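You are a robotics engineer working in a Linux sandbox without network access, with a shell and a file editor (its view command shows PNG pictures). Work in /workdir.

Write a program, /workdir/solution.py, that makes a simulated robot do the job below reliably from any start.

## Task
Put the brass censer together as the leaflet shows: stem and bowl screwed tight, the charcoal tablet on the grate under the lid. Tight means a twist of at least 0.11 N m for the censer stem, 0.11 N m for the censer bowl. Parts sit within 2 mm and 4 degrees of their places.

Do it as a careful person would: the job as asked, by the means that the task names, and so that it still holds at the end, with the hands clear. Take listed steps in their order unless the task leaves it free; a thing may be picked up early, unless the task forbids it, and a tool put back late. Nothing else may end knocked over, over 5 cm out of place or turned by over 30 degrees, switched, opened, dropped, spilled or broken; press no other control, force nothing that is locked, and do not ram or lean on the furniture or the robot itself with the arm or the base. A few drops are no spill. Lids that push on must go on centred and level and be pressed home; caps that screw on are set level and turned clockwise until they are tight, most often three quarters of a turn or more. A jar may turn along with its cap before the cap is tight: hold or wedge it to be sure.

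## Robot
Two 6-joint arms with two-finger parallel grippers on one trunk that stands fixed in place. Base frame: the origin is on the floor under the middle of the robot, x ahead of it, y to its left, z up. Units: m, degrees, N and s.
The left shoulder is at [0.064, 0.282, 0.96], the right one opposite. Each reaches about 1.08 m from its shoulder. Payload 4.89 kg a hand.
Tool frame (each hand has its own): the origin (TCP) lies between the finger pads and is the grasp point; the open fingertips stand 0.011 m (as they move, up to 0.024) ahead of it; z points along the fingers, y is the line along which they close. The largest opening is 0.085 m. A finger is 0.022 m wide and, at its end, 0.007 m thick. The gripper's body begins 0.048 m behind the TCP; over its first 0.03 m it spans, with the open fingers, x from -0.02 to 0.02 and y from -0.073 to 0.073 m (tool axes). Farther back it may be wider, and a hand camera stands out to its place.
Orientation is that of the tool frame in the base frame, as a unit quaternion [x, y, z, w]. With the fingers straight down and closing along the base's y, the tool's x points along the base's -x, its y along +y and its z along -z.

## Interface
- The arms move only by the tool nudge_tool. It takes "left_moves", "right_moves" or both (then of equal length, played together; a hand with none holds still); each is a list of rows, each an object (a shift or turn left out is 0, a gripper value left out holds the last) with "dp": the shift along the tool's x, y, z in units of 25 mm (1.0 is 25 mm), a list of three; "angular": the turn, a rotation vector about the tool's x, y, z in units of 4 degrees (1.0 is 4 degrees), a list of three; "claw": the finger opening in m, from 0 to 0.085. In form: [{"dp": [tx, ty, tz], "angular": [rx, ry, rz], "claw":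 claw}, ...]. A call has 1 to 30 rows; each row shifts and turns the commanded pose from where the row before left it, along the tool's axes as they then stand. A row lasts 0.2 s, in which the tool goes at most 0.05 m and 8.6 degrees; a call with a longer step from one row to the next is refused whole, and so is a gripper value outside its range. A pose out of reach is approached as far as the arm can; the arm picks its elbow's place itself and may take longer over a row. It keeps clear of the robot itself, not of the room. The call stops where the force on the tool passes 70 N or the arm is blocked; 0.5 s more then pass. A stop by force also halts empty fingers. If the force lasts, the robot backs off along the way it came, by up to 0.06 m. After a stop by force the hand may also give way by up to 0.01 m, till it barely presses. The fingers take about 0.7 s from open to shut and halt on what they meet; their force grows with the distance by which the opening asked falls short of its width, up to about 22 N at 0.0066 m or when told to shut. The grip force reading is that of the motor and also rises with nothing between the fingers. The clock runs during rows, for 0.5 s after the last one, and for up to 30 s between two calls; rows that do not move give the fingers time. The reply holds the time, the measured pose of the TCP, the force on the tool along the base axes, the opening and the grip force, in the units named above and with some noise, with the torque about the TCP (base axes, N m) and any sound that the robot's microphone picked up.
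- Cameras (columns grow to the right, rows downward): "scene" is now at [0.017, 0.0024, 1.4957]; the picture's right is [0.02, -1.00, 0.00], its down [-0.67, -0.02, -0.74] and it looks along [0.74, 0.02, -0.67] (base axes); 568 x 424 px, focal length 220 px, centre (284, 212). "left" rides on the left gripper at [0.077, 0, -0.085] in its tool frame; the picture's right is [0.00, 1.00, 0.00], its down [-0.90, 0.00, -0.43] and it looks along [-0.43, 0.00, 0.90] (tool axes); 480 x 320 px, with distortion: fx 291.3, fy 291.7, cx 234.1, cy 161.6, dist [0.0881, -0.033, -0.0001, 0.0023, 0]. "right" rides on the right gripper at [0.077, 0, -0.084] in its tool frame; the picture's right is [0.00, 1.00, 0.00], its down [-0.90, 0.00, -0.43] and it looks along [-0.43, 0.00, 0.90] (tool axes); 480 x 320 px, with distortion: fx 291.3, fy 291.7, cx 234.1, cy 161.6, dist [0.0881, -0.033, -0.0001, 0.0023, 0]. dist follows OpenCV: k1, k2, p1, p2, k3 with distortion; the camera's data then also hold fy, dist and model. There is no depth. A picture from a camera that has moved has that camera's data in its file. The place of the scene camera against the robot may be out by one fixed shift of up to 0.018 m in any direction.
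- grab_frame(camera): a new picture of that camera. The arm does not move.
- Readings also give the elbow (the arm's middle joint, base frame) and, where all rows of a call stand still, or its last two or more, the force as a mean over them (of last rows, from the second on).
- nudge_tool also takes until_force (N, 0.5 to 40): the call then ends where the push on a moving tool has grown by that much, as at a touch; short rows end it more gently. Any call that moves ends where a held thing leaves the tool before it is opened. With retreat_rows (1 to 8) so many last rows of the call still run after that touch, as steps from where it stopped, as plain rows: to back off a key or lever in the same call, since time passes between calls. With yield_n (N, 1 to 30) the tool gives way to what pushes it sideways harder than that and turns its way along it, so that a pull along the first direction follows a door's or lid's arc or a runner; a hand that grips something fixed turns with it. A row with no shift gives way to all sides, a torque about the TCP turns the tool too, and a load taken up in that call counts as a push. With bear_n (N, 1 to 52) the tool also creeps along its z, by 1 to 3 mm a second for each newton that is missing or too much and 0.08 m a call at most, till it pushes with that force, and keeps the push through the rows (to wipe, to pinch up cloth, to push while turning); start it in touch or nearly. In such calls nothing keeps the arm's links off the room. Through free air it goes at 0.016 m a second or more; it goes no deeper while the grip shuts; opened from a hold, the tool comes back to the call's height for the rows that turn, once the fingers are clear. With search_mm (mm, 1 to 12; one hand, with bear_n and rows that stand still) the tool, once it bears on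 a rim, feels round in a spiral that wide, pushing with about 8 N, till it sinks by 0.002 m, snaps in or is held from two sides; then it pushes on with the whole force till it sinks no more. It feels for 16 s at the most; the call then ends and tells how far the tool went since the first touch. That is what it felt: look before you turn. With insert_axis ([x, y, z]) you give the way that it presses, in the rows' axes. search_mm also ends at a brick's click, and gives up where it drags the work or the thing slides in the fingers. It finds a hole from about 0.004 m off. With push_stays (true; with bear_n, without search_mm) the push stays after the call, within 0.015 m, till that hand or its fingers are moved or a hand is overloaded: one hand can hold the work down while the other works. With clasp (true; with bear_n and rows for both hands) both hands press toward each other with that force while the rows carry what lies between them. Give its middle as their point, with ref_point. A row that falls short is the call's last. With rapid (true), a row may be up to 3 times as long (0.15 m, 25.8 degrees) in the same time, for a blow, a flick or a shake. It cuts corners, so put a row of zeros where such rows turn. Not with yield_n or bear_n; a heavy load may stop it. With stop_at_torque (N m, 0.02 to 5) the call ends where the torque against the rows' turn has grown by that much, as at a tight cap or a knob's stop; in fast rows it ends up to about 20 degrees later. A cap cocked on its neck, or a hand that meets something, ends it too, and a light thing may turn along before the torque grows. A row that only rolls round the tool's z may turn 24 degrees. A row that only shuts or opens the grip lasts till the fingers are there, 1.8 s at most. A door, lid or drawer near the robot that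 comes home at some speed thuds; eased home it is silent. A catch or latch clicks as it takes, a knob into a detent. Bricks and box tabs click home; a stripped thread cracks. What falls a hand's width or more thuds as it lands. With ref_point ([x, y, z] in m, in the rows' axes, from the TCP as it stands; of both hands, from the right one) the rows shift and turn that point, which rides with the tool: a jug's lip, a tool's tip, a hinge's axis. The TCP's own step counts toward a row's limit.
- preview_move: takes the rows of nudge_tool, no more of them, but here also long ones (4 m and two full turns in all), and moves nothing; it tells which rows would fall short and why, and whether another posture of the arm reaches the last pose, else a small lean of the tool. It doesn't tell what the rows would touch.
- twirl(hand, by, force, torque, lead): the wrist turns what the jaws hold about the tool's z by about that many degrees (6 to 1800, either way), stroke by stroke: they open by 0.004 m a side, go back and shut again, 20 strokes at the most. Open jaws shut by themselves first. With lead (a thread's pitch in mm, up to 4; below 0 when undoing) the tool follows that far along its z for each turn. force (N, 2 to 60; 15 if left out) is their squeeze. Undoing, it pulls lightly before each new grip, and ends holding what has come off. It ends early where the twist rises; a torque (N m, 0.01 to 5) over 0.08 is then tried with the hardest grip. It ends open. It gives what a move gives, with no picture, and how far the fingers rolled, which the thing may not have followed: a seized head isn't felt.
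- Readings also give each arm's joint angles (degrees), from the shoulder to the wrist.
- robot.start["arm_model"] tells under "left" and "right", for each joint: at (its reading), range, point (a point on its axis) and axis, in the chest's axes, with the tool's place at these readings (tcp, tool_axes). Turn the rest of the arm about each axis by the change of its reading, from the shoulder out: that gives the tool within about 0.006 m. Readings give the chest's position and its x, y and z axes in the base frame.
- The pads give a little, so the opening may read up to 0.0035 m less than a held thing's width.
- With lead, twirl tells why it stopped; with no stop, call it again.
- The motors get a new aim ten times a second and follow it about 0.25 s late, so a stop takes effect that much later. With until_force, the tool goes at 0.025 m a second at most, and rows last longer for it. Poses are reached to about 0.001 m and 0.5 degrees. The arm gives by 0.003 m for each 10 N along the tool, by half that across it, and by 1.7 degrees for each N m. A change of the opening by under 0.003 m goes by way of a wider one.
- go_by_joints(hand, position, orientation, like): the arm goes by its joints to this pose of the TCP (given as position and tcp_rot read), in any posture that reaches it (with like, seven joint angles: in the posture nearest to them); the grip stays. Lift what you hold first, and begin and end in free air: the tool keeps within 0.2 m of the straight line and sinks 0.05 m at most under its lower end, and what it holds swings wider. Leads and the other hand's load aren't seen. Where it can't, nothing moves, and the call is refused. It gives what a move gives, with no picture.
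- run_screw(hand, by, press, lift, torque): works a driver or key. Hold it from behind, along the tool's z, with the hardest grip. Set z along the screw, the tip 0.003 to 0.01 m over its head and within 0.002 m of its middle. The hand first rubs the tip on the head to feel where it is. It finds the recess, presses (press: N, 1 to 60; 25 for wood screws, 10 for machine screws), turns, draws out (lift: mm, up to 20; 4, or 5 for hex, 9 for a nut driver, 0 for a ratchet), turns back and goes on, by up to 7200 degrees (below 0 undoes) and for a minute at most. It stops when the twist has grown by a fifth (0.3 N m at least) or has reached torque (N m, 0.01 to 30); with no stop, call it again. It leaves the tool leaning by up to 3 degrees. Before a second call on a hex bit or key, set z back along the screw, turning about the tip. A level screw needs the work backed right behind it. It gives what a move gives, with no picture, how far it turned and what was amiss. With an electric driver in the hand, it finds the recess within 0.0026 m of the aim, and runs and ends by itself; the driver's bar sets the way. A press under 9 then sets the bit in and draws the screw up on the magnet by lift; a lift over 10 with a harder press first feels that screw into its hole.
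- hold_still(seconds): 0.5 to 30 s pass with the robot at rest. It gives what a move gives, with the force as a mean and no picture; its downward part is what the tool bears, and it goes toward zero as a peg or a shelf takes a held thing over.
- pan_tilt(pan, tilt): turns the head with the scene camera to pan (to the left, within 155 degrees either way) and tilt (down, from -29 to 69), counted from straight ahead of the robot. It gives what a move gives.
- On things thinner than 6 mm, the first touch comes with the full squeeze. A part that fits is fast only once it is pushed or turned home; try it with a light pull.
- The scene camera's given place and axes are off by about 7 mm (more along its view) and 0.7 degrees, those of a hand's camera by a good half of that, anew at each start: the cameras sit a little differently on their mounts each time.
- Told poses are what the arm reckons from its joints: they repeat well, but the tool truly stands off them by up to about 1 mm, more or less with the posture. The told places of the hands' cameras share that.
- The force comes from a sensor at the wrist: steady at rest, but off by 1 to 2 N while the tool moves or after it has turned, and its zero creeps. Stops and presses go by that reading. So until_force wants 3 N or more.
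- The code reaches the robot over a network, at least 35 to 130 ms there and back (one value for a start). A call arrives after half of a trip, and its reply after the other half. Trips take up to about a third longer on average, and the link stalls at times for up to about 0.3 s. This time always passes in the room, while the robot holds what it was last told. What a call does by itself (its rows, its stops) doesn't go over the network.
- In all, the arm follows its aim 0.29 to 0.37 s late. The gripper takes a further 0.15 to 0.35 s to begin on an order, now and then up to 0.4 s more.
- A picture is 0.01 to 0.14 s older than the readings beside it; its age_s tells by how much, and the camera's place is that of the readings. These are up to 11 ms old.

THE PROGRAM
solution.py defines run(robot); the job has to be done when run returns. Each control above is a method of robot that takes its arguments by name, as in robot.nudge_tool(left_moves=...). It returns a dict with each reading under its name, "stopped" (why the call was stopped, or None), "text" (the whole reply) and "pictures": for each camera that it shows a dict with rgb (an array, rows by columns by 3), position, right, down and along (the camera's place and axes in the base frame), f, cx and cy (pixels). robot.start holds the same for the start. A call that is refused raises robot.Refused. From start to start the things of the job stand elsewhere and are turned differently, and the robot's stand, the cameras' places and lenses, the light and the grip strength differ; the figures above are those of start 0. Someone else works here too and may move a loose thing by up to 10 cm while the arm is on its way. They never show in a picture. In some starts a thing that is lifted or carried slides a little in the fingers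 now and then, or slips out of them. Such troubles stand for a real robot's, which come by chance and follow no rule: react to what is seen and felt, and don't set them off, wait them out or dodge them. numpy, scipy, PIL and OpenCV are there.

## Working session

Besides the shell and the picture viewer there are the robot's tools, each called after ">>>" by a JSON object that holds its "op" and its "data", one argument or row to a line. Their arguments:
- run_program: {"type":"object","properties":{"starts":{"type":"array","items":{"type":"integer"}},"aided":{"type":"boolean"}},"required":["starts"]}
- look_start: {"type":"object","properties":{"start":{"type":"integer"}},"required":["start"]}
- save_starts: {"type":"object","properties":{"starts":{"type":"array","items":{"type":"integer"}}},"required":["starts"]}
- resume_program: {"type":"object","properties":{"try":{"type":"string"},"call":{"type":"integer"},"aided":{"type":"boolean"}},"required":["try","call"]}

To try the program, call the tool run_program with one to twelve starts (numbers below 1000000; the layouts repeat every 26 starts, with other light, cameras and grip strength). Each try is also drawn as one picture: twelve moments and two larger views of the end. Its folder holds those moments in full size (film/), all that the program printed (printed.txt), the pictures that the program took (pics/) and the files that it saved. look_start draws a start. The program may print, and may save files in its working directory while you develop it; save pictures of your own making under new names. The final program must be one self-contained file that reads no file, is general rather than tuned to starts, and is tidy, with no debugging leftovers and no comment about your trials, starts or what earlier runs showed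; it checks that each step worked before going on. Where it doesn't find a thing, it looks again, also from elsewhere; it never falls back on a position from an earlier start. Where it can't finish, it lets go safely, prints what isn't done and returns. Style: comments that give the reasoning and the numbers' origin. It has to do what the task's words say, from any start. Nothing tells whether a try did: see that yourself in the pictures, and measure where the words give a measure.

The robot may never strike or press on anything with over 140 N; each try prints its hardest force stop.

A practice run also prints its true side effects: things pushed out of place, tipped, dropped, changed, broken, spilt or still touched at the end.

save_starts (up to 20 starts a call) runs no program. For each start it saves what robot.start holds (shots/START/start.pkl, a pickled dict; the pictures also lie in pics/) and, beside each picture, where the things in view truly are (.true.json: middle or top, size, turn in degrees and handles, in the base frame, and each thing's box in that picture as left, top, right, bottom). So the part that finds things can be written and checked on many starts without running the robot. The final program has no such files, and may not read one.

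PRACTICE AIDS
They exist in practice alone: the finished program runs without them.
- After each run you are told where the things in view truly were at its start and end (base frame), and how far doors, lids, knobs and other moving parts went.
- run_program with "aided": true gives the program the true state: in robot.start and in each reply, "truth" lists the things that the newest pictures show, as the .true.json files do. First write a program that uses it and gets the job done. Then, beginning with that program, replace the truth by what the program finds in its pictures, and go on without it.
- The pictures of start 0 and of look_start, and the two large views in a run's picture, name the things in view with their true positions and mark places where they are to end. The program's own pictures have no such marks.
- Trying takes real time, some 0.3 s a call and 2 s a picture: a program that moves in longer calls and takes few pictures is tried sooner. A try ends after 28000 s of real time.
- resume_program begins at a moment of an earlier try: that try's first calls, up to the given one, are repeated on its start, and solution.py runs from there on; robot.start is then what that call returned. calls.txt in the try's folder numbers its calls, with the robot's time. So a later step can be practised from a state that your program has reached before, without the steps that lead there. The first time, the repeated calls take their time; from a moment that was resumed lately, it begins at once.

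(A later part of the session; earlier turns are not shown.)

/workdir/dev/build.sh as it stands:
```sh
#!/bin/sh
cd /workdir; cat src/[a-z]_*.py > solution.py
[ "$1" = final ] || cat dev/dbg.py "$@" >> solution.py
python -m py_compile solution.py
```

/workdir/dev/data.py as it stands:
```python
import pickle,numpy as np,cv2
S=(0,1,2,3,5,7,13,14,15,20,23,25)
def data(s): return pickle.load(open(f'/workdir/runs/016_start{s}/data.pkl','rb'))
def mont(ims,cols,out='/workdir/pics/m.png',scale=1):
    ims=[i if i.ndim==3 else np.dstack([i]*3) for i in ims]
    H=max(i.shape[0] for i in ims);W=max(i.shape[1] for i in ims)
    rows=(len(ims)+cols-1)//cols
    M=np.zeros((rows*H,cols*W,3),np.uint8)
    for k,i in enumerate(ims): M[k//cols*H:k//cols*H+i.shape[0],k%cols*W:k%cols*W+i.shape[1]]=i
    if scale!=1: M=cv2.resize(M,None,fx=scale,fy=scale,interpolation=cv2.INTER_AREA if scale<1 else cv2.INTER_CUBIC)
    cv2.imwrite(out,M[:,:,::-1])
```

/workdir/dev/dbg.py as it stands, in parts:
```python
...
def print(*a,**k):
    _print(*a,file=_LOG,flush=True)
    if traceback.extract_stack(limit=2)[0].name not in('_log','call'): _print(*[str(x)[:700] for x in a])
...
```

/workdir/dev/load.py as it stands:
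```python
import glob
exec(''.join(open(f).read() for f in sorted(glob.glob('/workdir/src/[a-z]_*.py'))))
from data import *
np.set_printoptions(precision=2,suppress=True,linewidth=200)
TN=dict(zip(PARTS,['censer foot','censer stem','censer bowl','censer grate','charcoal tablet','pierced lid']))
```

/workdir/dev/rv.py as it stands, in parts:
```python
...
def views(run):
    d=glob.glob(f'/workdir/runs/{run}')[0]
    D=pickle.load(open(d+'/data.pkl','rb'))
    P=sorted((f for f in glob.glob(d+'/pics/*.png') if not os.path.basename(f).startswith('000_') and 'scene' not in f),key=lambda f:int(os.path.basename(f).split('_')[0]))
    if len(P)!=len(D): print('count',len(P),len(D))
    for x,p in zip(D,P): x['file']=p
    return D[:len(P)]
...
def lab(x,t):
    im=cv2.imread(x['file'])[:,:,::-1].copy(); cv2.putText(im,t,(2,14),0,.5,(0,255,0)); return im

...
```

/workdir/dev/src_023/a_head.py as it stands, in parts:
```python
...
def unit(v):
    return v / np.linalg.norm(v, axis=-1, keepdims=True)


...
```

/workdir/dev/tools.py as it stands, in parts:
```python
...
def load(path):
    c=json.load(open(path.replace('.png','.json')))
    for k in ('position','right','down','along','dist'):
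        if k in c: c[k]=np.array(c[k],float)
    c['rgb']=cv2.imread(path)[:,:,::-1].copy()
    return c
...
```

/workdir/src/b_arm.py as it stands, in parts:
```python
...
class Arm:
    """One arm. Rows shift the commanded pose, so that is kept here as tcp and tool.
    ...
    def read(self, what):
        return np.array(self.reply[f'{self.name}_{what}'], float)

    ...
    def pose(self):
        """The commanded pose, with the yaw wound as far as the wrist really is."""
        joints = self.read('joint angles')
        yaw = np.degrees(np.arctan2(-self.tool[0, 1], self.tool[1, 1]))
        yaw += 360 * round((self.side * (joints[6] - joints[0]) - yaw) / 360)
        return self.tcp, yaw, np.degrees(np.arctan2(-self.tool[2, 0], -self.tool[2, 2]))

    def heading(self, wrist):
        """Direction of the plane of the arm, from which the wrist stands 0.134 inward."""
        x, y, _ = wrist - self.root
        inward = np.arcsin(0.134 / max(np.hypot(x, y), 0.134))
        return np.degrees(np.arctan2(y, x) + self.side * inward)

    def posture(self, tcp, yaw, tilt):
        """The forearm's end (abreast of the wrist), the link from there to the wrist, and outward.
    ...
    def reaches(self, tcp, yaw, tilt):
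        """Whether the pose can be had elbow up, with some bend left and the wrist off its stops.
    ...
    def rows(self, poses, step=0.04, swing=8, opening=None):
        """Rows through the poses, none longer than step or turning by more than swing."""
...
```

>>> {"op": "run_program", "data": {
  "starts": [9,10,11,16,18,19,21,22],
  "aided": true
}}

```text
start 9: the program ran to its end; ended at 964 s after 528 calls; force stops 0; side effects: censer grate is still touched; picture: runs/026_start9/film.png
truly, at the start (base frame, m): censer foot middle [0.745, -0.016, 0.752], turned -97.0 degrees; censer grate middle [0.748, -0.106, 0.75], turned -124.0 degrees; charcoal tablet middle [0.956, -0.146, 0.747], turned 156.0 degrees; pierced lid middle [0.889, 0.073, 0.767], turned -69.0 degrees; censer stem middle [0.726, 0.089, 0.761], turned -131.0 degrees; censer bowl middle [0.798, 0.198, 0.758], turned 179.0 degrees
truly, at the end (base frame, m): censer grate middle [0.699, 0.302, 0.764], turned -59.0 degrees; charcoal tablet middle [0.85, -0.054, 0.747], turned -65.0 degrees; pierced lid middle [0.889, 0.073, 0.767], turned -69.0 degrees; censer stem middle [0.685, 0.249, 0.779], turned -44.0 degrees; censer bowl middle [0.685, 0.249, 0.811], turned 59.0 degrees; tape holder middle [0.786, 0.501, 0.791], turned -150.0 degrees; censer leaflet middle [1.128, 0.034, 0.873], turned -87.0 degrees
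Trying again: the right arm did not arrive: stopped in row 28 (right hand): the held thing left the tool; the commanded pose is now the measured one.
Trying again: the left arm did not arrive: stopped in row 20 (left hand): the held thing left the tool; the commanded pose is now the measured one.
DROP stem 21
Trying again: the stem slipped in the fingers.
DROP bowl 44
Trying again: the bowl slipped in the fingers.
DROP grate 39
Trying again: the grate slipped in the fingers.
Trying again: the left arm did not arrive: out of reach.
Trying again: the left arm did not arrive: out of reach.
Trying again: the left arm did not arrive: out of reach.
Trying again: the left arm did not arrive: out of reach.
Trying again: the left arm did not arrive: out of reach.
Trying again: the left arm did not arrive: out of reach.
Trying again: the left arm did not arrive: out of reach.
Stopped: too many mishaps.
Stopped: the right arm did not arrive: out of reach.
Not done: grate, tablet, lid.

start 10: the program ran to its end; ended at 640 s after 286 calls; force stops 0; side effects: censer bowl on the floor; picture: runs/026_start10/film.png
truly, at the start (base frame, m): censer foot middle [0.705, 0.08, 0.752], turned 66.0 degrees; censer grate middle [0.809, 0.11, 0.75], turned -102.0 degrees; charcoal tablet middle [0.842, 0.204, 0.747], turned -123.0 degrees; pierced lid middle [0.858, -0.002, 0.767], turned -123.0 degrees; censer stem middle [0.927, 0.243, 0.761], turned -30.0 degrees; censer bowl middle [0.968, 0.077, 0.758], turned 87.0 degrees; long tape strip middle [0.755, 0.605, 0.827], its own corners [[0.756, 0.621, 0.845], [0.74, 0.612, 0.845], [0.753, 0.59, 0.809], [0.769, 0.599, 0.809]], 69% lying open; tape holder middle [0.786, 0.551, 0.791], turned -150.0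 degrees
truly, at the end (base frame, m): censer foot middle [0.684, -0.013, 0.752], turned 56.0 degrees; censer grate middle [0.809, 0.11, 0.75], turned -102.0 degrees; charcoal tablet middle [0.842, 0.204, 0.747], turned -123.0 degrees; pierced lid middle [0.858, -0.002, 0.767], turned -123.0 degrees; censer stem middle [0.684, -0.013, 0.779], turned 157.0 degrees; long tape strip middle [0.755, 0.605, 0.827], its own corners [[0.756, 0.621, 0.845], [0.74, 0.612, 0.845], [0.753, 0.59, 0.809], [0.769, 0.599, 0.809]], 69% lying open; tape holder middle [0.786, 0.551, 0.791], turned -150.0 degrees
DROP stem 13
Trying again: the stem slipped in the fingers.
DROP bowl 30
Trying again: the bowl slipped in the fingers.
Trying again: the bowl is not where it was seen.
Trying again: the bowl is not where it was seen.
Trying again: the left arm cannot reach the bowl.
Trying again: the left arm cannot reach the bowl.
Trying again: the left arm cannot reach the bowl.
Trying again: the left arm cannot reach the bowl.
Trying again: the left arm cannot reach the bowl.
Trying again: the left arm cannot reach the bowl.
Trying again: the left arm cannot reach the bowl.
Trying again: the left arm cannot reach the bowl.
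Stopped: too many mishaps.
Not done: bowl, grate, tablet, lid.

start 11: the program ran to its end; ended at 1489 s after 949 calls; force stops 0; side effects: none; picture: runs/026_start11/film.png
truly, at the start (base frame, m): censer foot middle [0.703, -0.005, 0.752], turned -84.0 degrees; censer grate middle [0.744, -0.131, 0.75], turned -96.0 degrees; charcoal tablet middle [0.692, -0.214, 0.747], turned 98.0 degrees; pierced lid middle [0.901, -0.026, 0.767], turned 98.0 degrees; censer stem middle [0.821, -0.053, 0.761], turned 151.0 degrees; censer bowl middle [0.776, 0.096, 0.758], turned -157.0 degrees; long tape strip middle [0.755, 0.455, 0.827], its own corners [[0.756, 0.471, 0.845], [0.74, 0.462, 0.845], [0.753, 0.44, 0.809], [0.769, 0.449, 0.809]], 69% lying open
truly, at the end (base frame, m): censer foot middle [0.691, -0.011, 0.752], turned -86.0 degrees; censer grate middle [0.748, -0.137, 0.75], turned -100.0 degrees; charcoal tablet middle [0.692, -0.214, 0.747], turned 98.0 degrees; pierced lid middle [0.901, -0.026, 0.767], turned 98.0 degrees; censer stem middle [0.691, -0.011, 0.779], turned -158.0 degrees; censer bowl middle [0.723, -0.092, 0.768], turned -178.0 degrees; tape holder middle [0.786, 0.401, 0.791], turned -150.0 degrees
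Trying again: the right arm did not arrive: stopped in row 13 (right hand): the held thing left the tool; the commanded pose is now the measured one.
DROP bowl 21
Trying again: the bowl slipped in the fingers.
Trying again: the bowl is not where it was seen.
Trying again: the bowl is not where it was seen.
Trying again: the bowl is not where it was seen.
Trying again: the bowl is not where it was seen.
Trying again: the bowl is not where it was seen.
Trying again: the bowl is not where it was seen.
Trying again: the bowl is not where it was seen.
Trying again: the bowl is not where it was seen.
Trying again: the bowl is not where it was seen.
Trying again: the bowl is not where it was seen.
Stopped: too many mishaps.
Not done: bowl, grate, tablet, lid.

start 16: the program ran to its end; ended at 853 s after 433 calls; force stops 0; side effects: none; picture: runs/026_start16/film.png
truly, at the start (base frame, m): censer foot middle [0.804, -0.091, 0.752], turned -90.0 degrees; censer grate middle [0.933, -0.165, 0.75], turned -73.0 degrees; charcoal tablet middle [0.775, 0.011, 0.747], turned 22.0 degrees; pierced lid middle [0.734, 0.124, 0.767], turned -39.0 degrees; censer stem middle [0.963, -0.015, 0.761], turned -19.0 degrees; censer bowl middle [0.875, 0.078, 0.758], turned 67.0 degrees
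truly, at the end (base frame, m): censer foot middle [0.73, -0.159, 0.752], turned -90.0 degrees; censer grate middle [0.803, -0.138, 0.75], turned 55.0 degrees; charcoal tablet middle [0.775, 0.011, 0.747], turned 22.0 degrees; pierced lid middle [0.734, 0.124, 0.767], turned -39.0 degrees; censer stem middle [0.73, -0.159, 0.779], turned 163.0 degrees; censer bowl middle [0.73, -0.159, 0.811], turned -106.0 degrees; tape holder middle [0.836, 0.451, 0.791], turned -150.0 degrees
Trying again: the foot is not to be seen on the censer.
DROP stem 21
Trying again: the stem slipped in the fingers.
Trying again: the bowl slipped in the fingers.
DROP bowl 41
Trying again: the bowl slipped in the fingers.
DROP grate 47
Trying again: the grate slipped in the fingers.
Trying again: the right arm did not arrive: out of reach.
Trying again: the right arm did not arrive: out of reach.
Trying again: the right arm did not arrive: out of reach.
Trying again: the right arm did not arrive: out of reach.
Trying again: the right arm did not arrive: out of reach.
Trying again: the right arm did not arrive: out of reach.
Trying again: the right arm did not arrive: out of reach.
Stopped: too many mishaps.
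Stopped: the left arm did not arrive: out of reach.
Not done: grate, tablet, lid.

start 18: the program ran to its end; ended at 1217 s after 574 calls; force stops 0; side effects: none; picture: runs/026_start18/film.png
truly, at the start (base frame, m): censer foot middle [0.885, 0.246, 0.752], turned -40.0 degrees; censer grate middle [0.732, -0.005, 0.75], turned 78.0 degrees; charcoal tablet middle [0.798, 0.206, 0.747], turned 37.0 degrees; pierced lid middle [0.968, 0.024, 0.767], turned 178.0 degrees; censer stem middle [0.712, 0.225, 0.761], turned 0.0 degrees; censer bowl middle [0.823, 0.048, 0.758], turned -151.0 degrees; long tape strip middle [0.805, 0.605, 0.827], its own corners [[0.806, 0.621, 0.845], [0.79, 0.612, 0.845], [0.803, 0.59, 0.809], [0.819, 0.599, 0.809]], 69% lying open
truly, at the end (base frame, m): censer foot middle [0.725, 0.081, 0.752], turned -54.0 degrees; censer grate middle [0.725, 0.081, 0.833], turned 64.0 degrees; charcoal tablet middle [0.725, 0.081, 0.848], turned 27.0 degrees; pierced lid middle [0.968, 0.024, 0.767], turned 178.0 degrees; censer bowl middle [0.725, 0.081, 0.811], turned 62.0 degrees
Trying again: the fingers missed the tablet.
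DROP stem 28
Trying again: the stem slipped in the fingers.
DROP bowl 9
Trying again: the bowl slipped in the fingers.
DROP grate 53
Trying again: the grate slipped in the fingers.
DROP tablet 2
Trying again: the tablet slipped in the fingers.
Trying again: the tablet is not where it was seen.
Trying again: the fingers missed the tablet.
Trying again: the fingers missed the tablet.
Trying again: the fingers missed the tablet.
Trying again: the fingers missed the tablet.
Trying again: the fingers missed the tablet.
Trying again: the fingers missed the tablet.
Stopped: too many mishaps.
Not done: tablet, lid.

start 19: the program ran to its end; ended at 1507 s after 671 calls; force stops 0; side effects: none; picture: runs/026_start19/film.png
truly, at the start (base frame, m): censer foot middle [0.85, 0.037, 0.752], turned -175.0 degrees; censer grate middle [0.886, 0.179, 0.75], turned 8.0 degrees; charcoal tablet middle [0.695, 0.032, 0.747], turned 11.0 degrees; pierced lid middle [0.913, -0.076, 0.767], turned -120.0 degrees; censer stem middle [0.686, -0.029, 0.761], turned -78.0 degrees; censer bowl middle [0.862, 0.311, 0.758], turned 151.0 degrees; tape holder middle [0.736, 0.551, 0.791], turned -150.0 degrees; long tape strip middle [0.705, 0.605, 0.827], its own corners [[0.706, 0.621, 0.845], [0.69, 0.612, 0.845], [0.703, 0.59, 0.809], [0.719, 0.599, 0.809]], 69% lying open
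truly, at the end (base frame, m): censer foot middle [0.635, 0.191, 0.752], turned -164.0 degrees; censer grate middle [0.636, 0.191, 0.833], turned -34.0 degrees; charcoal tablet middle [0.635, 0.192, 0.848], turned -111.0 degrees; pierced lid middle [0.786, -0.066, 0.762], turned 92.0 degrees; censer stem middle [0.635, 0.191, 0.779], turned -47.0 degrees; censer bowl middle [0.635, 0.191, 0.811], turned -28.0 degrees; tape holder middle [0.736, 0.551, 0.791], turned -150.0 degrees
DROP stem 27
Trying again: the stem slipped in the fingers.
DROP bowl 45
Trying again: the bowl slipped in the fingers.
DROP grate 45
Trying again: the grate slipped in the fingers.
DROP tablet 28
Trying again: the tablet slipped in the fingers.
Trying again: the tablet is not where it was seen.
Trying again: the tablet is not where it was seen.
Trying again: the tablet is not where it was seen.
Trying again: the holder met something on its way.
DROP lid 33
Trying again: the lid slipped in the fingers.
Trying again: the tablet is off its seat.
Trying again: the tablet is not where it was seen.
Trying again: the tablet is not where it was seen.
Stopped: too many mishaps.
Not done: tablet, lid.

start 21: the program ran to its end; ended at 941 s after 484 calls; force stops 0; side effects: censer lid on the floor; picture: runs/026_start21/film.png
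truly, at the start (base frame, m): censer foot middle [0.817, 0.133, 0.752], turned -105.0 degrees; censer grate middle [0.751, -0.041, 0.75], turned 161.0 degrees; charcoal tablet middle [0.857, 0.229, 0.747], turned -146.0 degrees; pierced lid middle [0.88, -0.028, 0.767], turned -167.0 degrees; censer stem middle [0.955, 0.059, 0.761], turned 14.0 degrees; censer bowl middle [0.926, 0.15, 0.758], turned 68.0 degrees; tape holder middle [0.836, 0.551, 0.791], turned -150.0 degrees
truly, at the end (base frame, m): censer grate middle [0.737, 0.12, 0.833], turned 82.0 degrees; charcoal tablet middle [0.74, 0.125, 0.848], turned -169.0 degrees; pierced lid middle [0.589, -0.26, 0.022], turned 18.0 degrees; censer stem middle [0.737, 0.12, 0.779], turned 11.0 degrees; censer bowl middle [0.737, 0.12, 0.811], turned 155.0 degrees; censer leaflet middle [1.151, 0.187, 0.873], turned -73.0 degrees; tape holder middle [0.836, 0.551, 0.791], turned -150.0 degrees
DROP stem 20
Trying again: the stem slipped in the fingers.
Trying again: the left arm cannot reach the bowl.
DROP bowl 35
Trying again: the bowl slipped in the fingers.
DROP grate 37
Trying again: the grate slipped in the fingers.
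DROP tablet 16
Trying again: the tablet slipped in the fingers.
DROP lid 47
Trying again: the lid slipped in the fingers.
Trying again: the left arm did not arrive: out of reach.
Trying again: the left arm did not arrive: out of reach.
Trying again: the left arm did not arrive: out of reach.
Trying again: the left arm did not arrive: out of reach.
Trying again: the left arm did not arrive: out of reach.
Trying again: the left arm did not arrive: out of reach.
Stopped: too many mishaps.
Stopped: the right arm did not arrive: out of reach.
Not done: lid.

start 22: the program ran to its end; ended at 1256 s after 473 calls; force stops 0; side effects: none; picture: runs/026_start22/film.png
truly, at the start (base frame, m): censer foot middle [0.797, 0.16, 0.752], turned -24.0 degrees; censer grate middle [0.863, 0.004, 0.75], turned -62.0 degrees; charcoal tablet middle [0.909, 0.3, 0.747], turned -67.0 degrees; pierced lid middle [0.894, 0.164, 0.767], turned -122.0 degrees; censer stem middle [0.759, 0.02, 0.761], turned -27.0 degrees; censer bowl middle [0.954, 0.03, 0.758], turned 86.0 degrees
truly, at the end (base frame, m): censer foot middle [0.739, 0.227, 0.752], turned -18.0 degrees; censer grate middle [0.863, 0.004, 0.75], turned -62.0 degrees; charcoal tablet middle [0.956, 0.321, 0.747], turned -77.0 degrees; pierced lid middle [0.894, 0.164, 0.767], turned -122.0 degrees; censer stem middle [0.918, 0.322, 0.752], turned 23.0 degrees; censer bowl middle [0.954, 0.03, 0.758], turned 86.0 degrees
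DROP stem 34
Trying again: the stem slipped in the fingers.
Trying again: the stem does not stand up.
Trying again: the stem slipped in the fingers.
Trying again: the fingers met something on their way to the stem.
Trying again: the fingers met something on their way to the stem.
Trying again: the fingers met something on their way to the stem.
Trying again: the fingers met something on their way to the stem.
Trying again: the fingers met something on their way to the stem.
Trying again: the fingers met something on their way to the stem.
Trying again: the fingers met something on their way to the stem.
Trying again: the fingers met something on their way to the stem.
Trying again: the fingers met something on their way to the stem.
Stopped: too many mishaps.
Not done: stem, bowl, grate, tablet, lid.
```

```bash
cd /workdir; cat > dev/seg.sh <<'E'
#!/bin/sh
# seg.sh RUN PATTERN N [skip]: N condensed lines from the first match on
grep -v '^      \.\|  !\|inhand\|fit approach\|free_hands\|stroke .* False\|look v[0-9]* () ()' /workdir/runs/$1/log.txt | sed -n "/$2/,\$p" | tail -n +${4:-1} | head -$3 | sed 's/^ *[0-9.]* #/#/; s/censer //; s/  */ /g' | cut -c1-120
E
echo 9; sh dev/seg.sh 026_start9 "DROP grate" 12;  echo 16; sh dev/seg.sh 026_start16 "DROP grate" 12; for s in 9 16 21; do n=$(grep -n "out of reach" runs/026_start$s/log.txt | head -1 | cut -d: -f1); sed -n "$((n-5)),$((n+3))p" runs/026_start$s/log.txt | grep '^      \.' ; done; echo 16; sh dev/seg.sh 026_start16 ">> hold" 12
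```

```text
9
DROP grate 39
#496 fit check_load v66 grate[686.0, 249.1, 846.5] d [0.0, 0.0, 0.0] 0
Trying again: the grate slipped in the fingers.
#501 look v68 (tablet[671.1, 283.3, 741.8] L90 H166) ()
#509 look v72 (tablet[849.5, -55.6, 740.7]) ()
#513 look v74 (tablet[583.9, 18.6, 741.8] L90 H25) ()
#515 look v75 (tablet[849.1, -55.9, 741.0]) ()
Trying again: the left arm did not arrive: out of reach.
Trying again: the left arm did not arrive: out of reach.
Trying again: the left arm did not arrive: out of reach.
Trying again: the left arm did not arrive: out of reach.
Trying again: the left arm did not arrive: out of reach.
16
DROP grate 47
#403 fit check_load v74 grate[730.3, -158.5, 845.2] d [0.0, 0.0, 0.0] 0
Trying again: the grate slipped in the fingers.
#422 truth grate [0.762, -0.133, 0.763] 17 42
Trying again: the right arm did not arrive: out of reach.
Trying again: the right arm did not arrive: out of reach.
Trying again: the right arm did not arrive: out of reach.
Trying again: the right arm did not arrive: out of reach.
Trying again: the right arm did not arrive: out of reach.
Trying again: the right arm did not arrive: out of reach.
Trying again: the right arm did not arrive: out of reach.
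Stopped: too many mishaps.
      . 516 l 10 [0.7199, -0.0401, 0.9624] 25.4 [0.2, -0.8, 1.6] -0.08 0.0853 0.0
      . 518 l 9 [0.8197, -0.0402, 0.963] 23.6 [0.1, -1.1, 2.0] 0.0 0.0853 0.0
      . 520 l 11 [0.7899, -0.1543, 0.9621] 31.2 [0.2, -1.3, 1.5] 0.02 0.0853 0.1
      . 521 l 6 [0.7899, -0.1552, 0.9627] 31.2 [0.4, -1.0, 1.2] -0.01 0.0853 0.0
      . 423 r 10 [0.7191, 0.1205, 0.9617] 30.2 [0.1, -0.2, -0.9] -0.01 0.0851 0.0
      . 425 r 9 [0.7344, 0.1761, 0.9616] 33.9 [-0.1, 0.0, -0.5] -0.01 0.0851 0.0
      . 426 r 7 [0.7355, 0.1768, 0.9617] 33.9 [0.0, 0.1, -0.2] -0.01 0.0851 0.0
      . 463 l 10 [0.6005, -0.0406, 0.9592] 29.9 [0.9, -7.2, -0.4] 0.0 0.085 0.0
      . 465 l 12 [0.6002, -0.2008, 0.9585] 39.9 [0.6, -8.0, -0.1] -0.01 0.085 0.1
      . 467 l 10 [0.691, -0.1853, 0.9583] 35.3 [0.5, -7.3, -0.5] 0.0 0.085 0.1
      . 468 l 6 [0.6924, -0.1853, 0.96] 35.1 [1.0, -7.2, -0.6] -0.02 0.085 0.1
16
#28 >> hold 
#34 stud foot[730.1, -159.7, 741.0] -> (foot[730.1, -159.7, 741.0] 0)
#34 >> astray is not to be seen on the 
Trying again: the foot is not to be seen on the censer.
#36 >> unhold 
#43 look v11 (foot[794.1, -194.5, 740.7]) ()
#43 choose_site -> [730.0, -160.0, 741.0]
#43 >> pick right foot (0 -10 -20 -30 -40 -50) 
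#45 look v12 (foot[794.7, -195.4, 741.0]) ()
#47 fit grip v13 foot[794.7, -195.4, 741.0] d [0.3, -0.2, 0.0] 0.9667
#50 fit check_load v14 foot[795.3, -195.6, 761.1] d [-0.1, 0.0, 0.0] 0.9756
#50 >> set_down right [730.0, -160.0, 741.0] 
```

```bash
cd /workdir; echo 10; sh dev/seg.sh 026_start10 "DROP bowl" 14 4;  echo 11; sh dev/seg.sh 026_start11 "DROP bowl" 14 4; echo 18;  sh dev/seg.sh 026_start18 "DROP tablet" 16 4; echo 19;  sh dev/seg.sh 026_start19 "DROP tablet" 12 4; echo 21; sh dev/seg.sh 026_start21 "DROP lid" 4 4; grep "inhand lid" runs/026_start21/log.txt | tail -3; echo 22; sh dev/seg.sh 026_start22 "DROP stem" 42 4
```

```text
10
#201 look v41 (bowl[654.0, -16.2, 795.7]) ()
#201 >> fetch bowl 
#201 >> pick left bowl 
#207 look v44 (bowl[654.6, -16.5, 795.7]) ()
#211 look v46 (bowl[641.2, -21.4, 739.7] L56 H44) ()
#217 look v49 (bowl[654.6, -16.4, 795.7]) ()
#221 look v51 (bowl[641.3, -21.6, 739.7] L56 H44) ()
Trying again: the bowl is not where it was seen.
#229 look v54 (bowl[654.5, -16.5, 795.7]) ()
#229 >> fetch bowl 
#229 >> pick left bowl 
#235 look v57 (bowl[654.3, -16.7, 795.7]) ()
#239 look v59 (bowl[641.6, -21.2, 739.7] L56 H48) ()
#245 look v62 (bowl[654.2, -16.4, 795.6]) ()
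11
#724 look v28 (bowl[729.3, -94.5, 743.5] L180 H0) ()
#724 >> add bowl 
#724 >> stand_up bowl 
#724 >> unhold 
#732 look v29 (grate[748.0, -137.6, 741.0]) ()
#734 look v30 (bowl[730.1, -97.2, 742.8] L180 H0) ()
#738 look v32 (bowl[730.2, -97.1, 742.8] L180 H0) ()
#742 look v34 (bowl[729.9, -97.4, 742.8] L180 H0) ()
#744 look v35 (lid[726.3, -98.2, 743.0]) ()
#746 look v36 (lid[903.1, -25.5, 741.6] bowl[729.8, -97.4, 742.8] L180 H0) ()
Trying again: the bowl is not where it was seen.
#752 look v38 (bowl[730.0, -97.3, 742.8] L180 H0) ()
#752 >> add bowl 
#752 >> stand_up bowl 
18
#463 look v100 (tablet[634.0, 124.8, 739.0] L90 H272) ()
#465 fit sight v101 grate[724.7, 80.5, 822.0] d [-0.0, 0.8, 2.7] 0.95
#467 fit sight v102 grate[724.7, 80.5, 822.0] d [0.0, -0.4, 1.9] 0.9167
#467 sight -> [724.6, 80.7, 824.3]
#467 >> add tablet 
#467 >> stand_up tablet 
#467 >> unhold 
#476 look v104 (tablet[631.1, 2.6, 739.0] L90 H21) ()
#478 look v105 (tablet[625.3, -18.6, 739.0] L90 H222) ()
#480 look v106 (tablet[622.5, -31.8, 739.0] L90 H227) ()
#482 look v107 (tablet[601.8, -18.6, 739.0] L90 H218) ()
#484 look v108 (tablet[617.6, -34.4, 739.0] L90 H46) ()
Trying again: the tablet is not where it was seen.
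#488 fit sight v109 grate[724.6, 80.6, 822.0] d [0.1, 0.5, 2.4] 1
#490 fit sight v110 grate[724.6, 80.6, 822.0] d [0.1, -0.6, 1.9] 1
#490 sight -> [724.8, 80.5, 824.1]
19
#376 look v73 (tablet[572.1, -170.5, 739.0] L90 H280) ()
#378 fit sight v74 grate[635.6, 190.6, 822.0] d [0.2, -0.0, 1.8] 0.8833
#380 fit sight v75 grate[635.6, 190.6, 822.0] d [-0.6, 0.1, 2.4] 0.8833
#380 sight -> [635.5, 190.6, 824.1]
#380 >> add tablet 
#380 >> stand_up tablet 
#380 >> unhold 
#390 look v77 (tablet[572.7, -168.6, 739.0] L90 H101) ()
#394 look v79 (tablet[572.6, -169.4, 739.0] L90 H98) ()
#398 look v81 (tablet[572.7, -168.2, 739.0] L90 H100) ()
#402 look v83 (tablet[572.9, -170.1, 739.0] L90 H280) ()
Trying again: the tablet is not where it was seen.
21
#450 truth pierced lid [0.615, -0.297, 0.022] -11 121
#452 truth pierced lid [0.608, -0.295, 0.022] -43 121
Trying again: the left arm did not arrive: out of reach.
Trying again: the left arm did not arrive: out of reach.
 879.6 #445    inhand lid [-9.9, -9.2, 29.5] 14
 881.9 #446    inhand lid [8.4, -16.9, 29.3] 6
 884.4 #448    inhand lid [-93.8, -309.8, 265.2] 57
22
#59 look v18 (stem[828.8, 275.0, 741.2] L91 H-33) ()
#59 >> add stem 
#59 >> stand_up stem 
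#59 >> unhold 
#67 look v19 (stem[829.2, 274.2, 741.2] L91 H326) ()
#70 fit grip v20 stem[829.2, 274.2, 741.2] L91 H326 d [0.3, 0.7, 0.1] 0.8833
#73 >> set_down left {yaws:[89184.4, -90815.6]}
#74 >> put_down left 
#78 look v21 (stem[802.6, 379.0, 741.2] L91 H89) ()
#78 >> unhold 
#82 look v23 (stem[800.6, 379.5, 741.2] L91 H87) ()
#86 look v25 (stem[800.2, 379.2, 741.2] L91 H86) ()
#90 look v27 (stem[800.2, 379.4, 741.2] L91 H87) ()
#92 look v28 (stem[802.0, 379.5, 741.2] L91 H91) ()
#95 fit grip v29 stem[802.0, 379.5, 741.2] L91 H91 d [-0.3, 0.4, -0.3] 0.95
#98 >> set_down left {yaws:[97292.0, -82708.0]}
#99 >> put_down left 
#103 look v30 (stem[801.6, 379.2, 741.2] L91 H97) ()
#103 >> unhold 
#105 look v31 (stem[800.0, 378.8, 741.2] L91 H94) ()
#108 fit grip v32 stem[800.0, 378.8, 741.2] L91 H94 d [1.9, 0.3, -0.1] 0.95
#112 >> set_down left {yaws:[97303.7, -82696.3]}
#113 >> put_down left 
#117 look v33 (stem[800.4, 380.2, 741.2] L91 H96) ()
#117 >> unhold 
#119 look v34 (stem[800.2, 379.8, 741.2] L91 H97) ()
#122 fit grip v35 stem[800.2, 379.8, 741.2] L91 H97 d [0.3, 0.3, -0.2] 0.9833
#125 >> set_down left {yaws:[97357.9, -82642.1]}
#126 >> put_down left 
#130 look v36 (stem[800.5, 379.4, 741.2] L91 H277) ()
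#130 >> unhold 
#132 look v37 (stem[801.0, 379.1, 741.2] L91 H275) ()
#135 fit grip v38 stem[801.0, 379.1, 741.2] L91 H275 d [-0.4, -0.5, -0.5] 0.75
#137 >> set_down left {swing:91}
#138 >> put_down left 
#142 look v39 (stem[793.0, 378.4, 739.6]) ()
Trying again: the stem does not stand up.
#144 >> unhold 
#146 look v40 (foot[736.5, 228.7, 740.9]) ()
#146 >> hold 
#152 stud foot[736.5, 228.7, 741.2] -> (foot[736.0, 228.8, 741.2] 0.7504)
#152 sight (0) -> [736.0, 228.8, 741.2]
```

```bash
cd /workdir; sh dev/seg.sh 026_start22 "DROP stem" 26 52; cd dev; cat > show.py <<'E'
from rv import *
import sys
ims=[]
for a in sys.argv[2:]:
    s,I=a.split(':'); D=views(f'{sys.argv[1]}_start{s}')
    for i in I.split(','): ims.append(lab(D[int(i)],f'{s} v{i}'))
mont(ims,3,scale=.9)
E
python show.py 026 10:41,43,46 11:29,30,35 18:100,101,104 19:73,77 9:67
```

```text
#160 look v44 (stem[792.3, 378.7, 740.8]) ()
#162 fit grip v45 stem[792.4, 378.7, 740.5] d [0.3, -0.0, 0.1] 1
#166 fit check_load v46 stem[792.6, 379.1, 760.9] d [0.1, 0.0, 0.0] 0.9583
#168 fit check_load v47 stem[737.4, 231.6, 788.2] d [0.0, 0.0, 0.0] 0
Trying again: the stem slipped in the fingers.
#175 look v50 (stem[920.4, 314.0, 740.5] L91 H109 tablet[950.8, 317.6, 740.4]) ()
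#175 >> add stem 
#175 >> stand_up stem 
#175 >> unhold 
#186 look v52 (stem[920.8, 314.1, 740.5] L91 H116) ()
#188 look v53 (stem[921.3, 314.8, 740.5] L91 H115) ()
Trying again: the fingers met something on their way to the stem.
#192 >> unhold 
#196 look v55 (foot[736.4, 229.9, 740.4]) ()
#196 >> hold 
#202 stud foot[736.4, 229.9, 740.5] -> (foot[736.6, 230.2, 740.5] 0.7598)
#202 sight (0) -> [736.6, 230.2, 740.5]
#206 stud foot[736.6, 230.2, 740.5] -> (foot[737.5, 230.6, 740.5] 0.8362)
#208 stud foot[736.6, 230.2, 740.5] -> (foot[737.5, 230.9, 740.5] 0.7466)
#208 sight -> [737.5, 230.8, 740.5]
#208 >> add stem 
#208 >> stand_up stem 
#208 >> unhold 
#219 look v60 (stem[919.7, 313.6, 740.5] L91 H112) ()
#221 look v61 (stem[920.4, 314.5, 740.5] L91 H110) ()
Trying again: the fingers met something on their way to the stem.
```

View /workdir/pics/m.png

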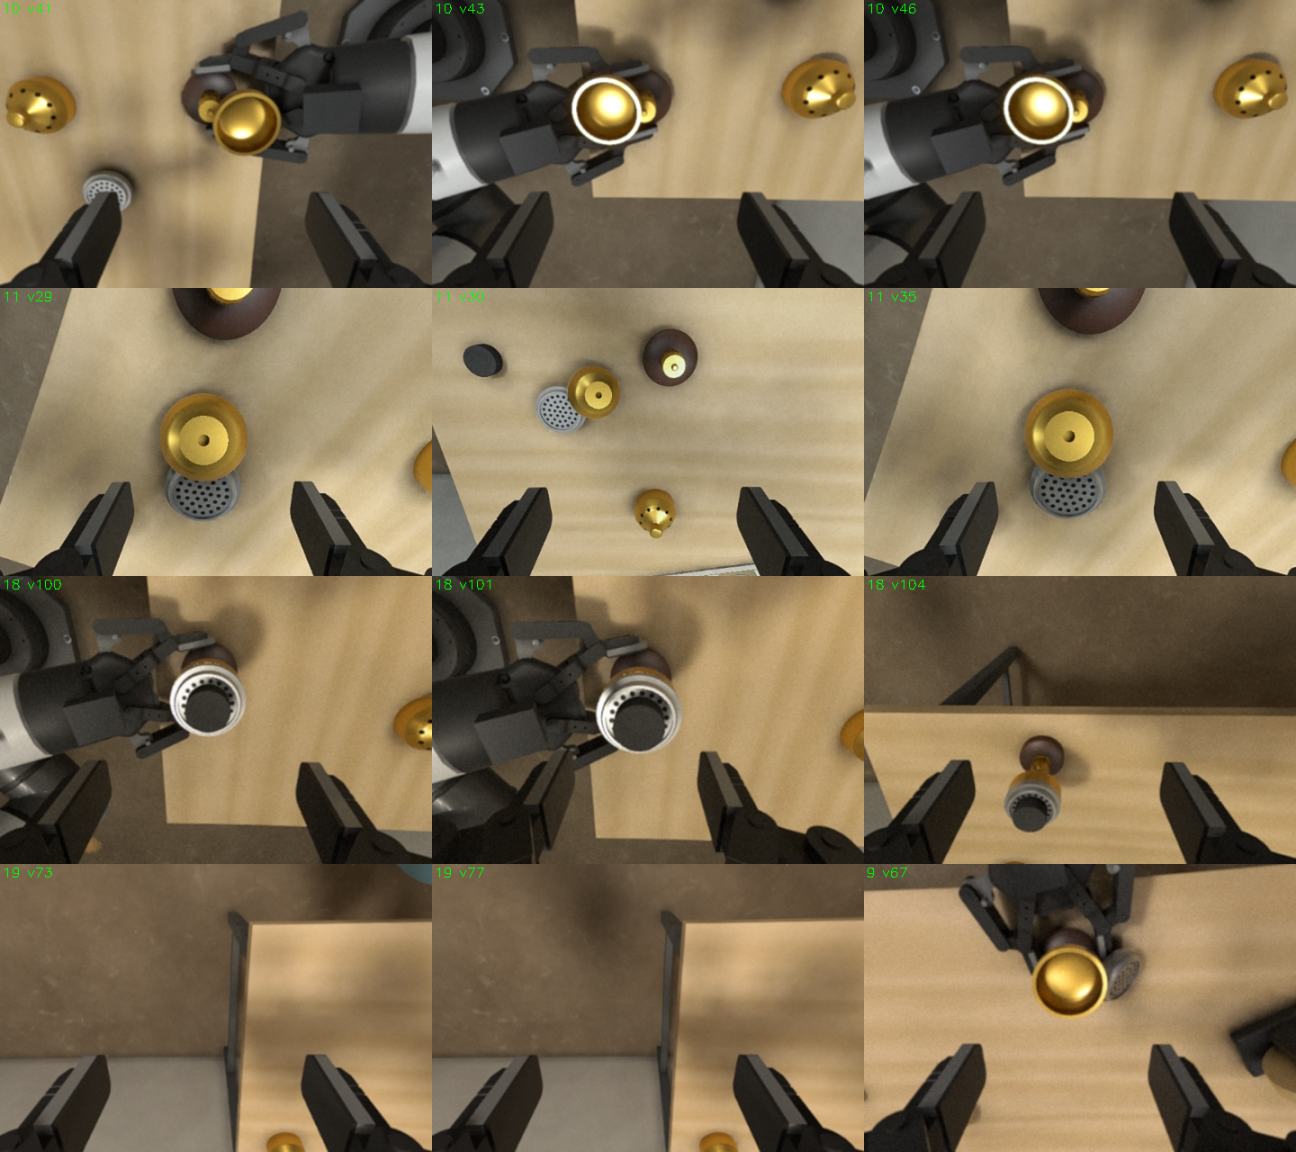

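```bash
cd /workdir; echo 11; grep -v '^      \.\|  !\|inhand\|fit \|truth' runs/026_start11/log.txt | sed -n '/add stem/,/DROP/p' | cut -c1-100 | awk '{k=$3; if(k==p){n++; if(n<3)print} else {if(n>2)print "   ...",n; n=0; print}; p=k}' | head -50; echo 16; grep -B6 -m1 "bowl slipped" runs/026_start16/log.txt | grep -v '^      \.'| cut -c1-120; echo 19; grep -B5 "off its seat\." runs/026_start19/log.txt | grep "sight"| cut -c1-120; echo 22; grep "^      \. 167\|#167" runs/026_start22/log.txt | cut -c1-150
```

```text
11
  94.8 #41 >> add stem 
  94.8 #41 >> stand_up stem 
  94.8 #41 >> pick right stem (0) 
  99.5 #43   look v13 (stem[797.3, 13.6, 740.8]) ()
 102.9 #45   look v14 (stem[797.2, 13.9, 741.0]) ()
Trying again: the right arm did not arrive: stopped in row 13 (right hand): the held thing left the 
 112.8 #51 >> free_hands 
 116.3 #54   look v17 (stem[760.4, -40.0, 740.8]) ()
 116.3 #54 >> add stem 
 116.3 #54 >> stand_up stem 
 116.3 #54 >> pick right stem (0) 
 120.3 #56   look v18 (stem[760.6, -41.1, 740.4]) ()
 138.1 #67 lower [690.7, -10.7, 765.0] 0.0035 -> 0.0006335
 141.0 #69 stroke stem -> True
 148.4 #73 stroke stem -> True
 210.3 #125 tighten stem -> 0.02
 217.9 #129 stroke stem -> True
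 278.8 #181 tighten stem -> 0.01
 286.1 #185 stroke stem -> True
 347.5 #237 tighten stem -> 0.03
 354.9 #241 stroke stem -> True
 416.6 #293 tighten stem -> 0.05
 424.0 #297 stroke stem -> True
 485.1 #349 tighten stem -> 0.03
 492.5 #353 stroke stem -> True
 553.5 #405 tighten stem -> 0.03
 560.8 #409 stroke stem -> True
 622.3 #461 tighten stem -> 0.03
 630.3 #465 stroke stem -> True
 691.5 #517 tighten stem -> 0.03
 698.7 #521 stroke stem -> True
 760.0 #573 tighten stem -> 0.02
 767.3 #577 stroke stem -> True
 828.2 #629 tighten stem -> 0.02
 836.8 #634 stroke stem -> True
 897.5 #686 tighten stem -> 0.04
 904.4 #691 stroke stem -> True
 919.9 #704 tighten stem -> 0.15
 929.8 #708 sight -> [690.7, -10.6, 758.8]
 929.8 #708 >> add bowl 
 929.8 #708 >> stand_up bowl 
 929.8 #708 >> pick right bowl (0) 
 935.1 #710   look v24 (bowl[776.2, 96.0, 741.1]) ()
DROP bowl 21
16
 498.7 #240    inhand bowl [-4.5, 1.4, 21.7] 1
 498.7 #241    truth censer bowl [0.872, 0.075, 0.758] 64 0
 498.7 #241   fit check_load v48 bowl[871.2, 76.4, 762.1] d [0.0, 0.0, 0.0] 0
Trying again: the bowl slipped in the fingers.
19
1282.0 #581   fit sight v154 tablet[635.8, 191.1, 839.6] d [-0.6, 1.7, 0.5] 0.9
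1288.6 #583   fit sight v155 tablet[635.8, 191.1, 839.6] d [-1.7, 0.8, 0.6] 0.7
1288.6 #583 sight -> [634.7, 192.3, 840.1]
22
      . 167 l 19 [0.7376, 0.2318, 0.819] 82.1 [-2.6, 1.0, 14.7] -0.03 0.0195 21.1
 379.2 #167    inhand stem [-6.5, -0.3, 23.5] 2
```

```bash
cd /workdir; sed -n '/#67 lower/,/#73 stroke/p' runs/026_start11/log.txt | grep -v "inhand\|truth" | cut -c1-170;  sed -n '/#125 tighten/,/#129 stroke/p' runs/026_start11/log.txt | grep -v "inhand\|truth" | cut -c1-170; grep '^      \.' runs/026_start11/log.txt | awk '$2>=74 && $2<=125 && $2%6==0' ;  grep '^      \.' runs/026_start11/log.txt | awk '$2>=688 && $2<=704'; echo;  sed -n '/lower/,$p' runs/026_start16/log.txt | grep '^      \.' | head -12
```

```text
 138.1 #67 lower [690.7, -10.7, 765.0] 0.0035 -> 0.0006335
      . 68 r 10 [0.6914, -0.0102, 0.7921] -18.2 [-0.3, -0.9, 0.7] 0.01 0.0235 37.6
 139.4 #68    ! {stopped:stopped in row 4 (right hand): the torque grew by the amount asked; the com}
      . 69 r 2 [0.6914, -0.0102, 0.7921] -18.8 [-0.2, -0.6, 0.4] 0.03 0.0355 0.0
 141.0 #69 stroke stem -> True
      . 70 r 3 [0.6908, -0.0106, 0.7883] -35.4 [0.2, 0.3, -0.1] 0.0 0.0355 0.0
      . 71 r 1 [0.6909, -0.0106, 0.7883] -35.4 [0.4, -0.1, 0.4] 0.0 0.0233 36.1
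      . 72 r 10 [0.6911, -0.0108, 0.7881] 49.9 [-1.6, -6.6, 3.6] 0.16 0.0233 36.6
 146.6 #72    ! {stopped:stopped in row 8 (right hand): the torque grew by the amount asked; the com}
      . 73 r 2 [0.6912, -0.0107, 0.7883] 49.7 [-0.7, -5.9, 3.3] 0.18 0.0348 0.1
 148.4 #73 stroke stem -> True
 210.3 #125 tighten stem -> 0.02
      . 126 r 5 [0.691, -0.0106, 0.788] -35.0 [-0.1, 0.2, -0.7] -0.02 0.0355 0.0
      . 127 r 1 [0.6909, -0.0106, 0.7881] -34.9 [-0.8, 0.6, -1.0] -0.01 0.0223 33.3
      . 128 r 10 [0.691, -0.0106, 0.7878] 40.3 [-0.7, -5.7, 3.5] 0.16 0.0223 33.8
 216.4 #128    ! {stopped:stopped in row 7 (right hand): the torque grew by the amount asked; the com}
      . 129 r 2 [0.691, -0.0104, 0.788] 40.3 [-0.6, -5.2, 2.7] 0.18 0.0348 0.1
 217.9 #129 stroke stem -> True
      . 78 r 2 [0.6908, -0.0108, 0.7878] -32.1 [0.3, -0.5, -0.6] 0.01 0.0233 36.1
      . 84 r 2 [0.6908, -0.0109, 0.7878] -26.2 [-0.6, -0.4, -0.1] 0.02 0.0233 35.5
      . 90 r 2 [0.6908, -0.0109, 0.7878] -20.1 [-0.4, -0.6, 0.1] 0.05 0.0233 35.9
      . 96 r 2 [0.6908, -0.0109, 0.7878] -14.3 [-0.5, -1.4, 0.0] 0.05 0.0233 35.8
      . 102 r 2 [0.6908, -0.0109, 0.7878] -8.2 [-0.4, -1.5, 0.6] 0.07 0.0233 36.3
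      . 108 r 2 [0.6908, -0.0106, 0.7876] -2.3 [-0.9, -2.3, 0.4] 0.09 0.0233 36.4
      . 114 r 2 [0.6908, -0.0106, 0.7876] 4.0 [-0.6, -2.6, 0.8] 0.09 0.0233 36.2
      . 120 r 2 [0.6908, -0.0106, 0.7876] 9.9 [-0.4, -3.1, 0.8] 0.12 0.0233 36.1
      . 688 r 1 [0.6906, -0.0108, 0.7878] -35.2 [-1.0, 2.9, -0.9] -0.05 0.0233 33.9
      . 689 r 2 [0.6906, -0.0108, 0.7878] -35.2 [-1.5, -0.4, 4.1] 0.0 0.0233 33.9
      . 690 r 30 [0.6906, -0.0108, 0.7878] -29.9 [-0.3, 0.1, 0.4] -0.1 0.0233 33.5
      . 691 r 2 [0.6906, -0.0108, 0.7879] -30.0 [-0.1, -0.2, 0.1] -0.02 0.0348 0.0
      . 692 r 3 [0.6906, -0.0108, 0.7879] -34.9 [-0.4, 0.5, 0.2] -0.01 0.0348 0.1
      . 693 r 1 [0.6906, -0.0108, 0.788] -34.9 [-0.9, 0.8, 0.2] -0.02 0.0233 35.4
      . 694 r 2 [0.6905, -0.0108, 0.788] -34.0 [-0.4, 0.5, 0.2] 0.08 0.0233 35.5
      . 695 r 2 [0.6905, -0.0108, 0.7879] -33.2 [0.0, -0.1, 0.1] 0.07 0.0233 35.7
      . 696 r 2 [0.6905, -0.0108, 0.7879] -32.3 [-0.1, -0.1, 0.0] 0.08 0.0233 35.9
      . 697 r 2 [0.6905, -0.0108, 0.7879] -31.1 [-0.3, 0.2, -0.2] 0.11 0.0233 35.7
      . 698 r 2 [0.6905, -0.0108, 0.7879] -30.3 [-0.1, 0.1, 0.2] 0.11 0.0233 35.6
      . 699 r 2 [0.6905, -0.0108, 0.7879] -29.2 [0.5, -0.6, 0.8] 0.14 0.0233 35.2
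      . 700 r 2 [0.6905, -0.0108, 0.7879] -28.4 [-0.1, -0.4, 0.3] 0.13 0.0233 35.7
      . 701 r 2 [0.6905, -0.0108, 0.7879] -27.3 [0.1, -0.7, 0.3] 0.15 0.0233 36.0
      . 702 r 2 [0.6905, -0.0108, 0.7879] -26.4 [-0.1, -1.1, 0.3] 0.15 0.0233 35.4
      . 703 r 2 [0.6904, -0.0108, 0.7879] -25.3 [-0.4, -0.8, 0.4] 0.17 0.0233 36.1
      . 704 r 1 [0.6904, -0.0107, 0.788] -24.8 [-0.5, -0.5, 0.6] 0.02 0.0353 0.1

      . 164 r 10 [0.7302, -0.1604, 0.7943] 87.8 [-1.1, -4.4, -0.5] 0.07 0.0232 22.2
      . 165 r 2 [0.7302, -0.1604, 0.7943] 88.0 [0.2, -4.0, -4.6] 0.05 0.0353 0.1
      . 166 r 9 [0.7302, -0.1603, 0.7896] -47.1 [-0.4, -0.3, -0.1] 0.01 0.0353 0.0
      . 167 r 1 [0.7301, -0.1602, 0.7896] -47.1 [-0.8, 0.3, 0.3] 0.0 0.0232 24.3
      . 168 r 10 [0.7302, -0.1604, 0.7891] 87.8 [-1.4, -3.2, -0.4] 0.08 0.0232 23.6
      . 169 r 2 [0.7302, -0.1604, 0.7891] 87.8 [0.1, -3.6, -4.1] 0.06 0.0356 0.0
      . 170 r 9 [0.7304, -0.1603, 0.79] -47.3 [-0.1, 0.3, 0.3] 0.0 0.0356 0.0
      . 171 r 1 [0.7303, -0.1602, 0.79] -47.3 [-0.3, 0.6, 0.2] 0.0 0.0232 25.9
      . 172 r 10 [0.7303, -0.1602, 0.7896] 87.9 [-1.3, -4.1, -0.2] 0.07 0.0232 25.5
      . 173 r 2 [0.7303, -0.1603, 0.7895] 87.9 [0.2, -4.1, -5.0] 0.04 0.0356 0.1
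      . 174 r 9 [0.7304, -0.1604, 0.7895] -47.0 [-0.3, -0.4, 0.3] 0.0 0.0356 0.0
      . 175 r 1 [0.7302, -0.1603, 0.7896] -47.0 [-0.4, 0.5, 0.1] 0.0 0.0232 25.7
```

```bash
cd /workdir; cat > dev/x.py <<'E'

import re
def run(robot):
    w,h=Arm(robot,'left'),Arm(robot,'right')
    for sx,sy in((.63,.1),(.63,.25),(.73,0),(.73,.12),(.73,.25)):
        hp=(np.array([sx-.008,sy,.76]),10,70); hr=h.rows([hp],step=.3,swing=40); hh=h.heading(h.posture(*hp)[0]); o=[]
        for x,z,t in((.62,.77,0),(.62,.92,0),(.75,.77,0),(.75,.92,0),(.85,.85,40)):
            P=[(np.array([x,y,z]),0,t) for y in np.arange(.3,-.36,-.03)]; P=[p for p in P if w.reaches(*p)]
            wr=w.rows(P,step=9,swing=900); n=len(hr)
            txt=robot.preview_move(left_moves=[{}]*n+wr,right_moves=hr+[{}]*len(wr))['text']
            m=re.search(r'\(row (\d+): ([^;]*)',txt)
            p=P[int(m[1])-n-1] if m else P[-1]
            o.append('%s y%.2f h%d'%(m[2][-9:] if m else 'ok',p[0][1],-w.heading(w.posture(*p)[0])))
        _print(sx,sy,round(hh),o)
E
sh dev/build.sh dev/x.py
```

```text
(no output)
```

>>> {"op": "resume_program", "data": {
  "try": "026_start9",
  "call": 1
}}

```text
start 9: the program ran to its end; ended at 4 s after 25 calls; force stops 0; side effects: none; picture: runs/027_start9/film.png
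truly, at the start (base frame, m): censer foot middle [0.745, -0.016, 0.752], turned -97.0 degrees; censer grate middle [0.748, -0.106, 0.75], turned -124.0 degrees; charcoal tablet middle [0.956, -0.146, 0.747], turned 156.0 degrees; pierced lid middle [0.889, 0.073, 0.767], turned -69.0 degrees; censer stem middle [0.726, 0.089, 0.761], turned -131.0 degrees; censer bowl middle [0.798, 0.198, 0.758], turned 179.0 degrees
truly, at the end (base frame, m): censer foot middle [0.745, -0.016, 0.752], turned -97.0 degrees; censer grate middle [0.748, -0.106, 0.75], turned -124.0 degrees; charcoal tablet middle [0.956, -0.146, 0.747], turned 156.0 degrees; pierced lid middle [0.889, 0.073, 0.767], turned -69.0 degrees; censer stem middle [0.726, 0.089, 0.761], turned -131.0 degrees; censer bowl middle [0.798, 0.198, 0.758], turned 179.0 degrees
0.63 0.1 42 ['other arm y-0.18 h37', 'other arm y-0.24 h40', 'other arm y-0.15 h30', 'other arm y-0.15 h30', 'other arm y-0.12 h31']
0.63 0.25 51 ['other arm y-0.18 h37', 'other arm y-0.24 h40', 'other arm y-0.15 h30', 'other arm y-0.15 h30', 'other arm y-0.12 h31']
0.73 0 28 ['other arm y0.00 h25', 'ok y-0.27 h42', 'ok y-0.18 h32', 'ok y-0.15 h30', 'ok y-0.21 h36']
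0.73 0.12 37 ['other arm y0.12 h16', 'other arm y-0.27 h42', 'other arm y-0.15 h30', 'other arm y-0.15 h30', 'other arm y-0.15 h32']
0.73 0.25 45 ['other arm y0.24 h4', 'other arm y-0.27 h42', 'other arm y-0.15 h30', 'ok y-0.15 h30', 'other arm y-0.15 h32']
```

```bash
cd /workdir/dev; cat > p3.py <<'E'
from load import *
class R: pass
r=R(); r.start=pickle.load(open('/workdir/shots/9/start.pkl','rb')); w,h=Arm(r,'left'),Arm(r,'right')
def elbow(a,pose,off):
    end,_,out=a.posture(*pose); d=end+.134*out-a.root; L=np.linalg.norm(d); al=(L*L+.425**2-.392**2)/2/L
    n=np.cross(unit(d),out*a.side); return a.root+al*unit(d)+np.sqrt(max(.425**2-al*al,0))*n-off*out
print(elbow(w,w.pose(),0),w.read('elbow'))
D={(.63,.1):[(.62,.77,0,-.18),(.62,.92,0,-.24),(.75,.77,0,-.15),(.75,.92,0,-.15),(.85,.85,40,-.12)],(.73,.12):[(.62,.92,0,-.27),(.75,.77,0,-.15),(.75,.92,0,-.15),(.85,.85,40,-.15)],(.73,0):[(.62,.92,0,-.27),(.75,.77,0,-.18),(.85,.85,40,-.21)]}
D[.63,.25]=D[.63,.1]; D[.73,.25]=D[.73,.12]
for (sx,sy),L in D.items():
    hp=(np.array([sx-.008,sy,.76]),10,70)
    print(sx,sy,[[round(np.linalg.norm(elbow(h,hp,.138)-elbow(w,(np.array([x,y+dy,z]),0,t),.138))*1e3) for dy in(.03,0)] for x,z,t,y in L])
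E
python p3.py
```

```text
[0.07 0.42 1.38] [0.07 0.41 1.38]
0.63 0.1 [[182, 162], [179, 148], [178, 167], [186, 166], [184, 168]]
0.73 0.12 [[181, 140], [181, 163], [198, 168], [177, 159]]
0.73 0 [[226, 196], [211, 206], [196, 193]]
0.63 0.25 [[194, 172], [189, 155], [184, 166], [196, 169], [195, 176]]
0.73 0.25 [[198, 148], [190, 164], [214, 174], [190, 166]]
```

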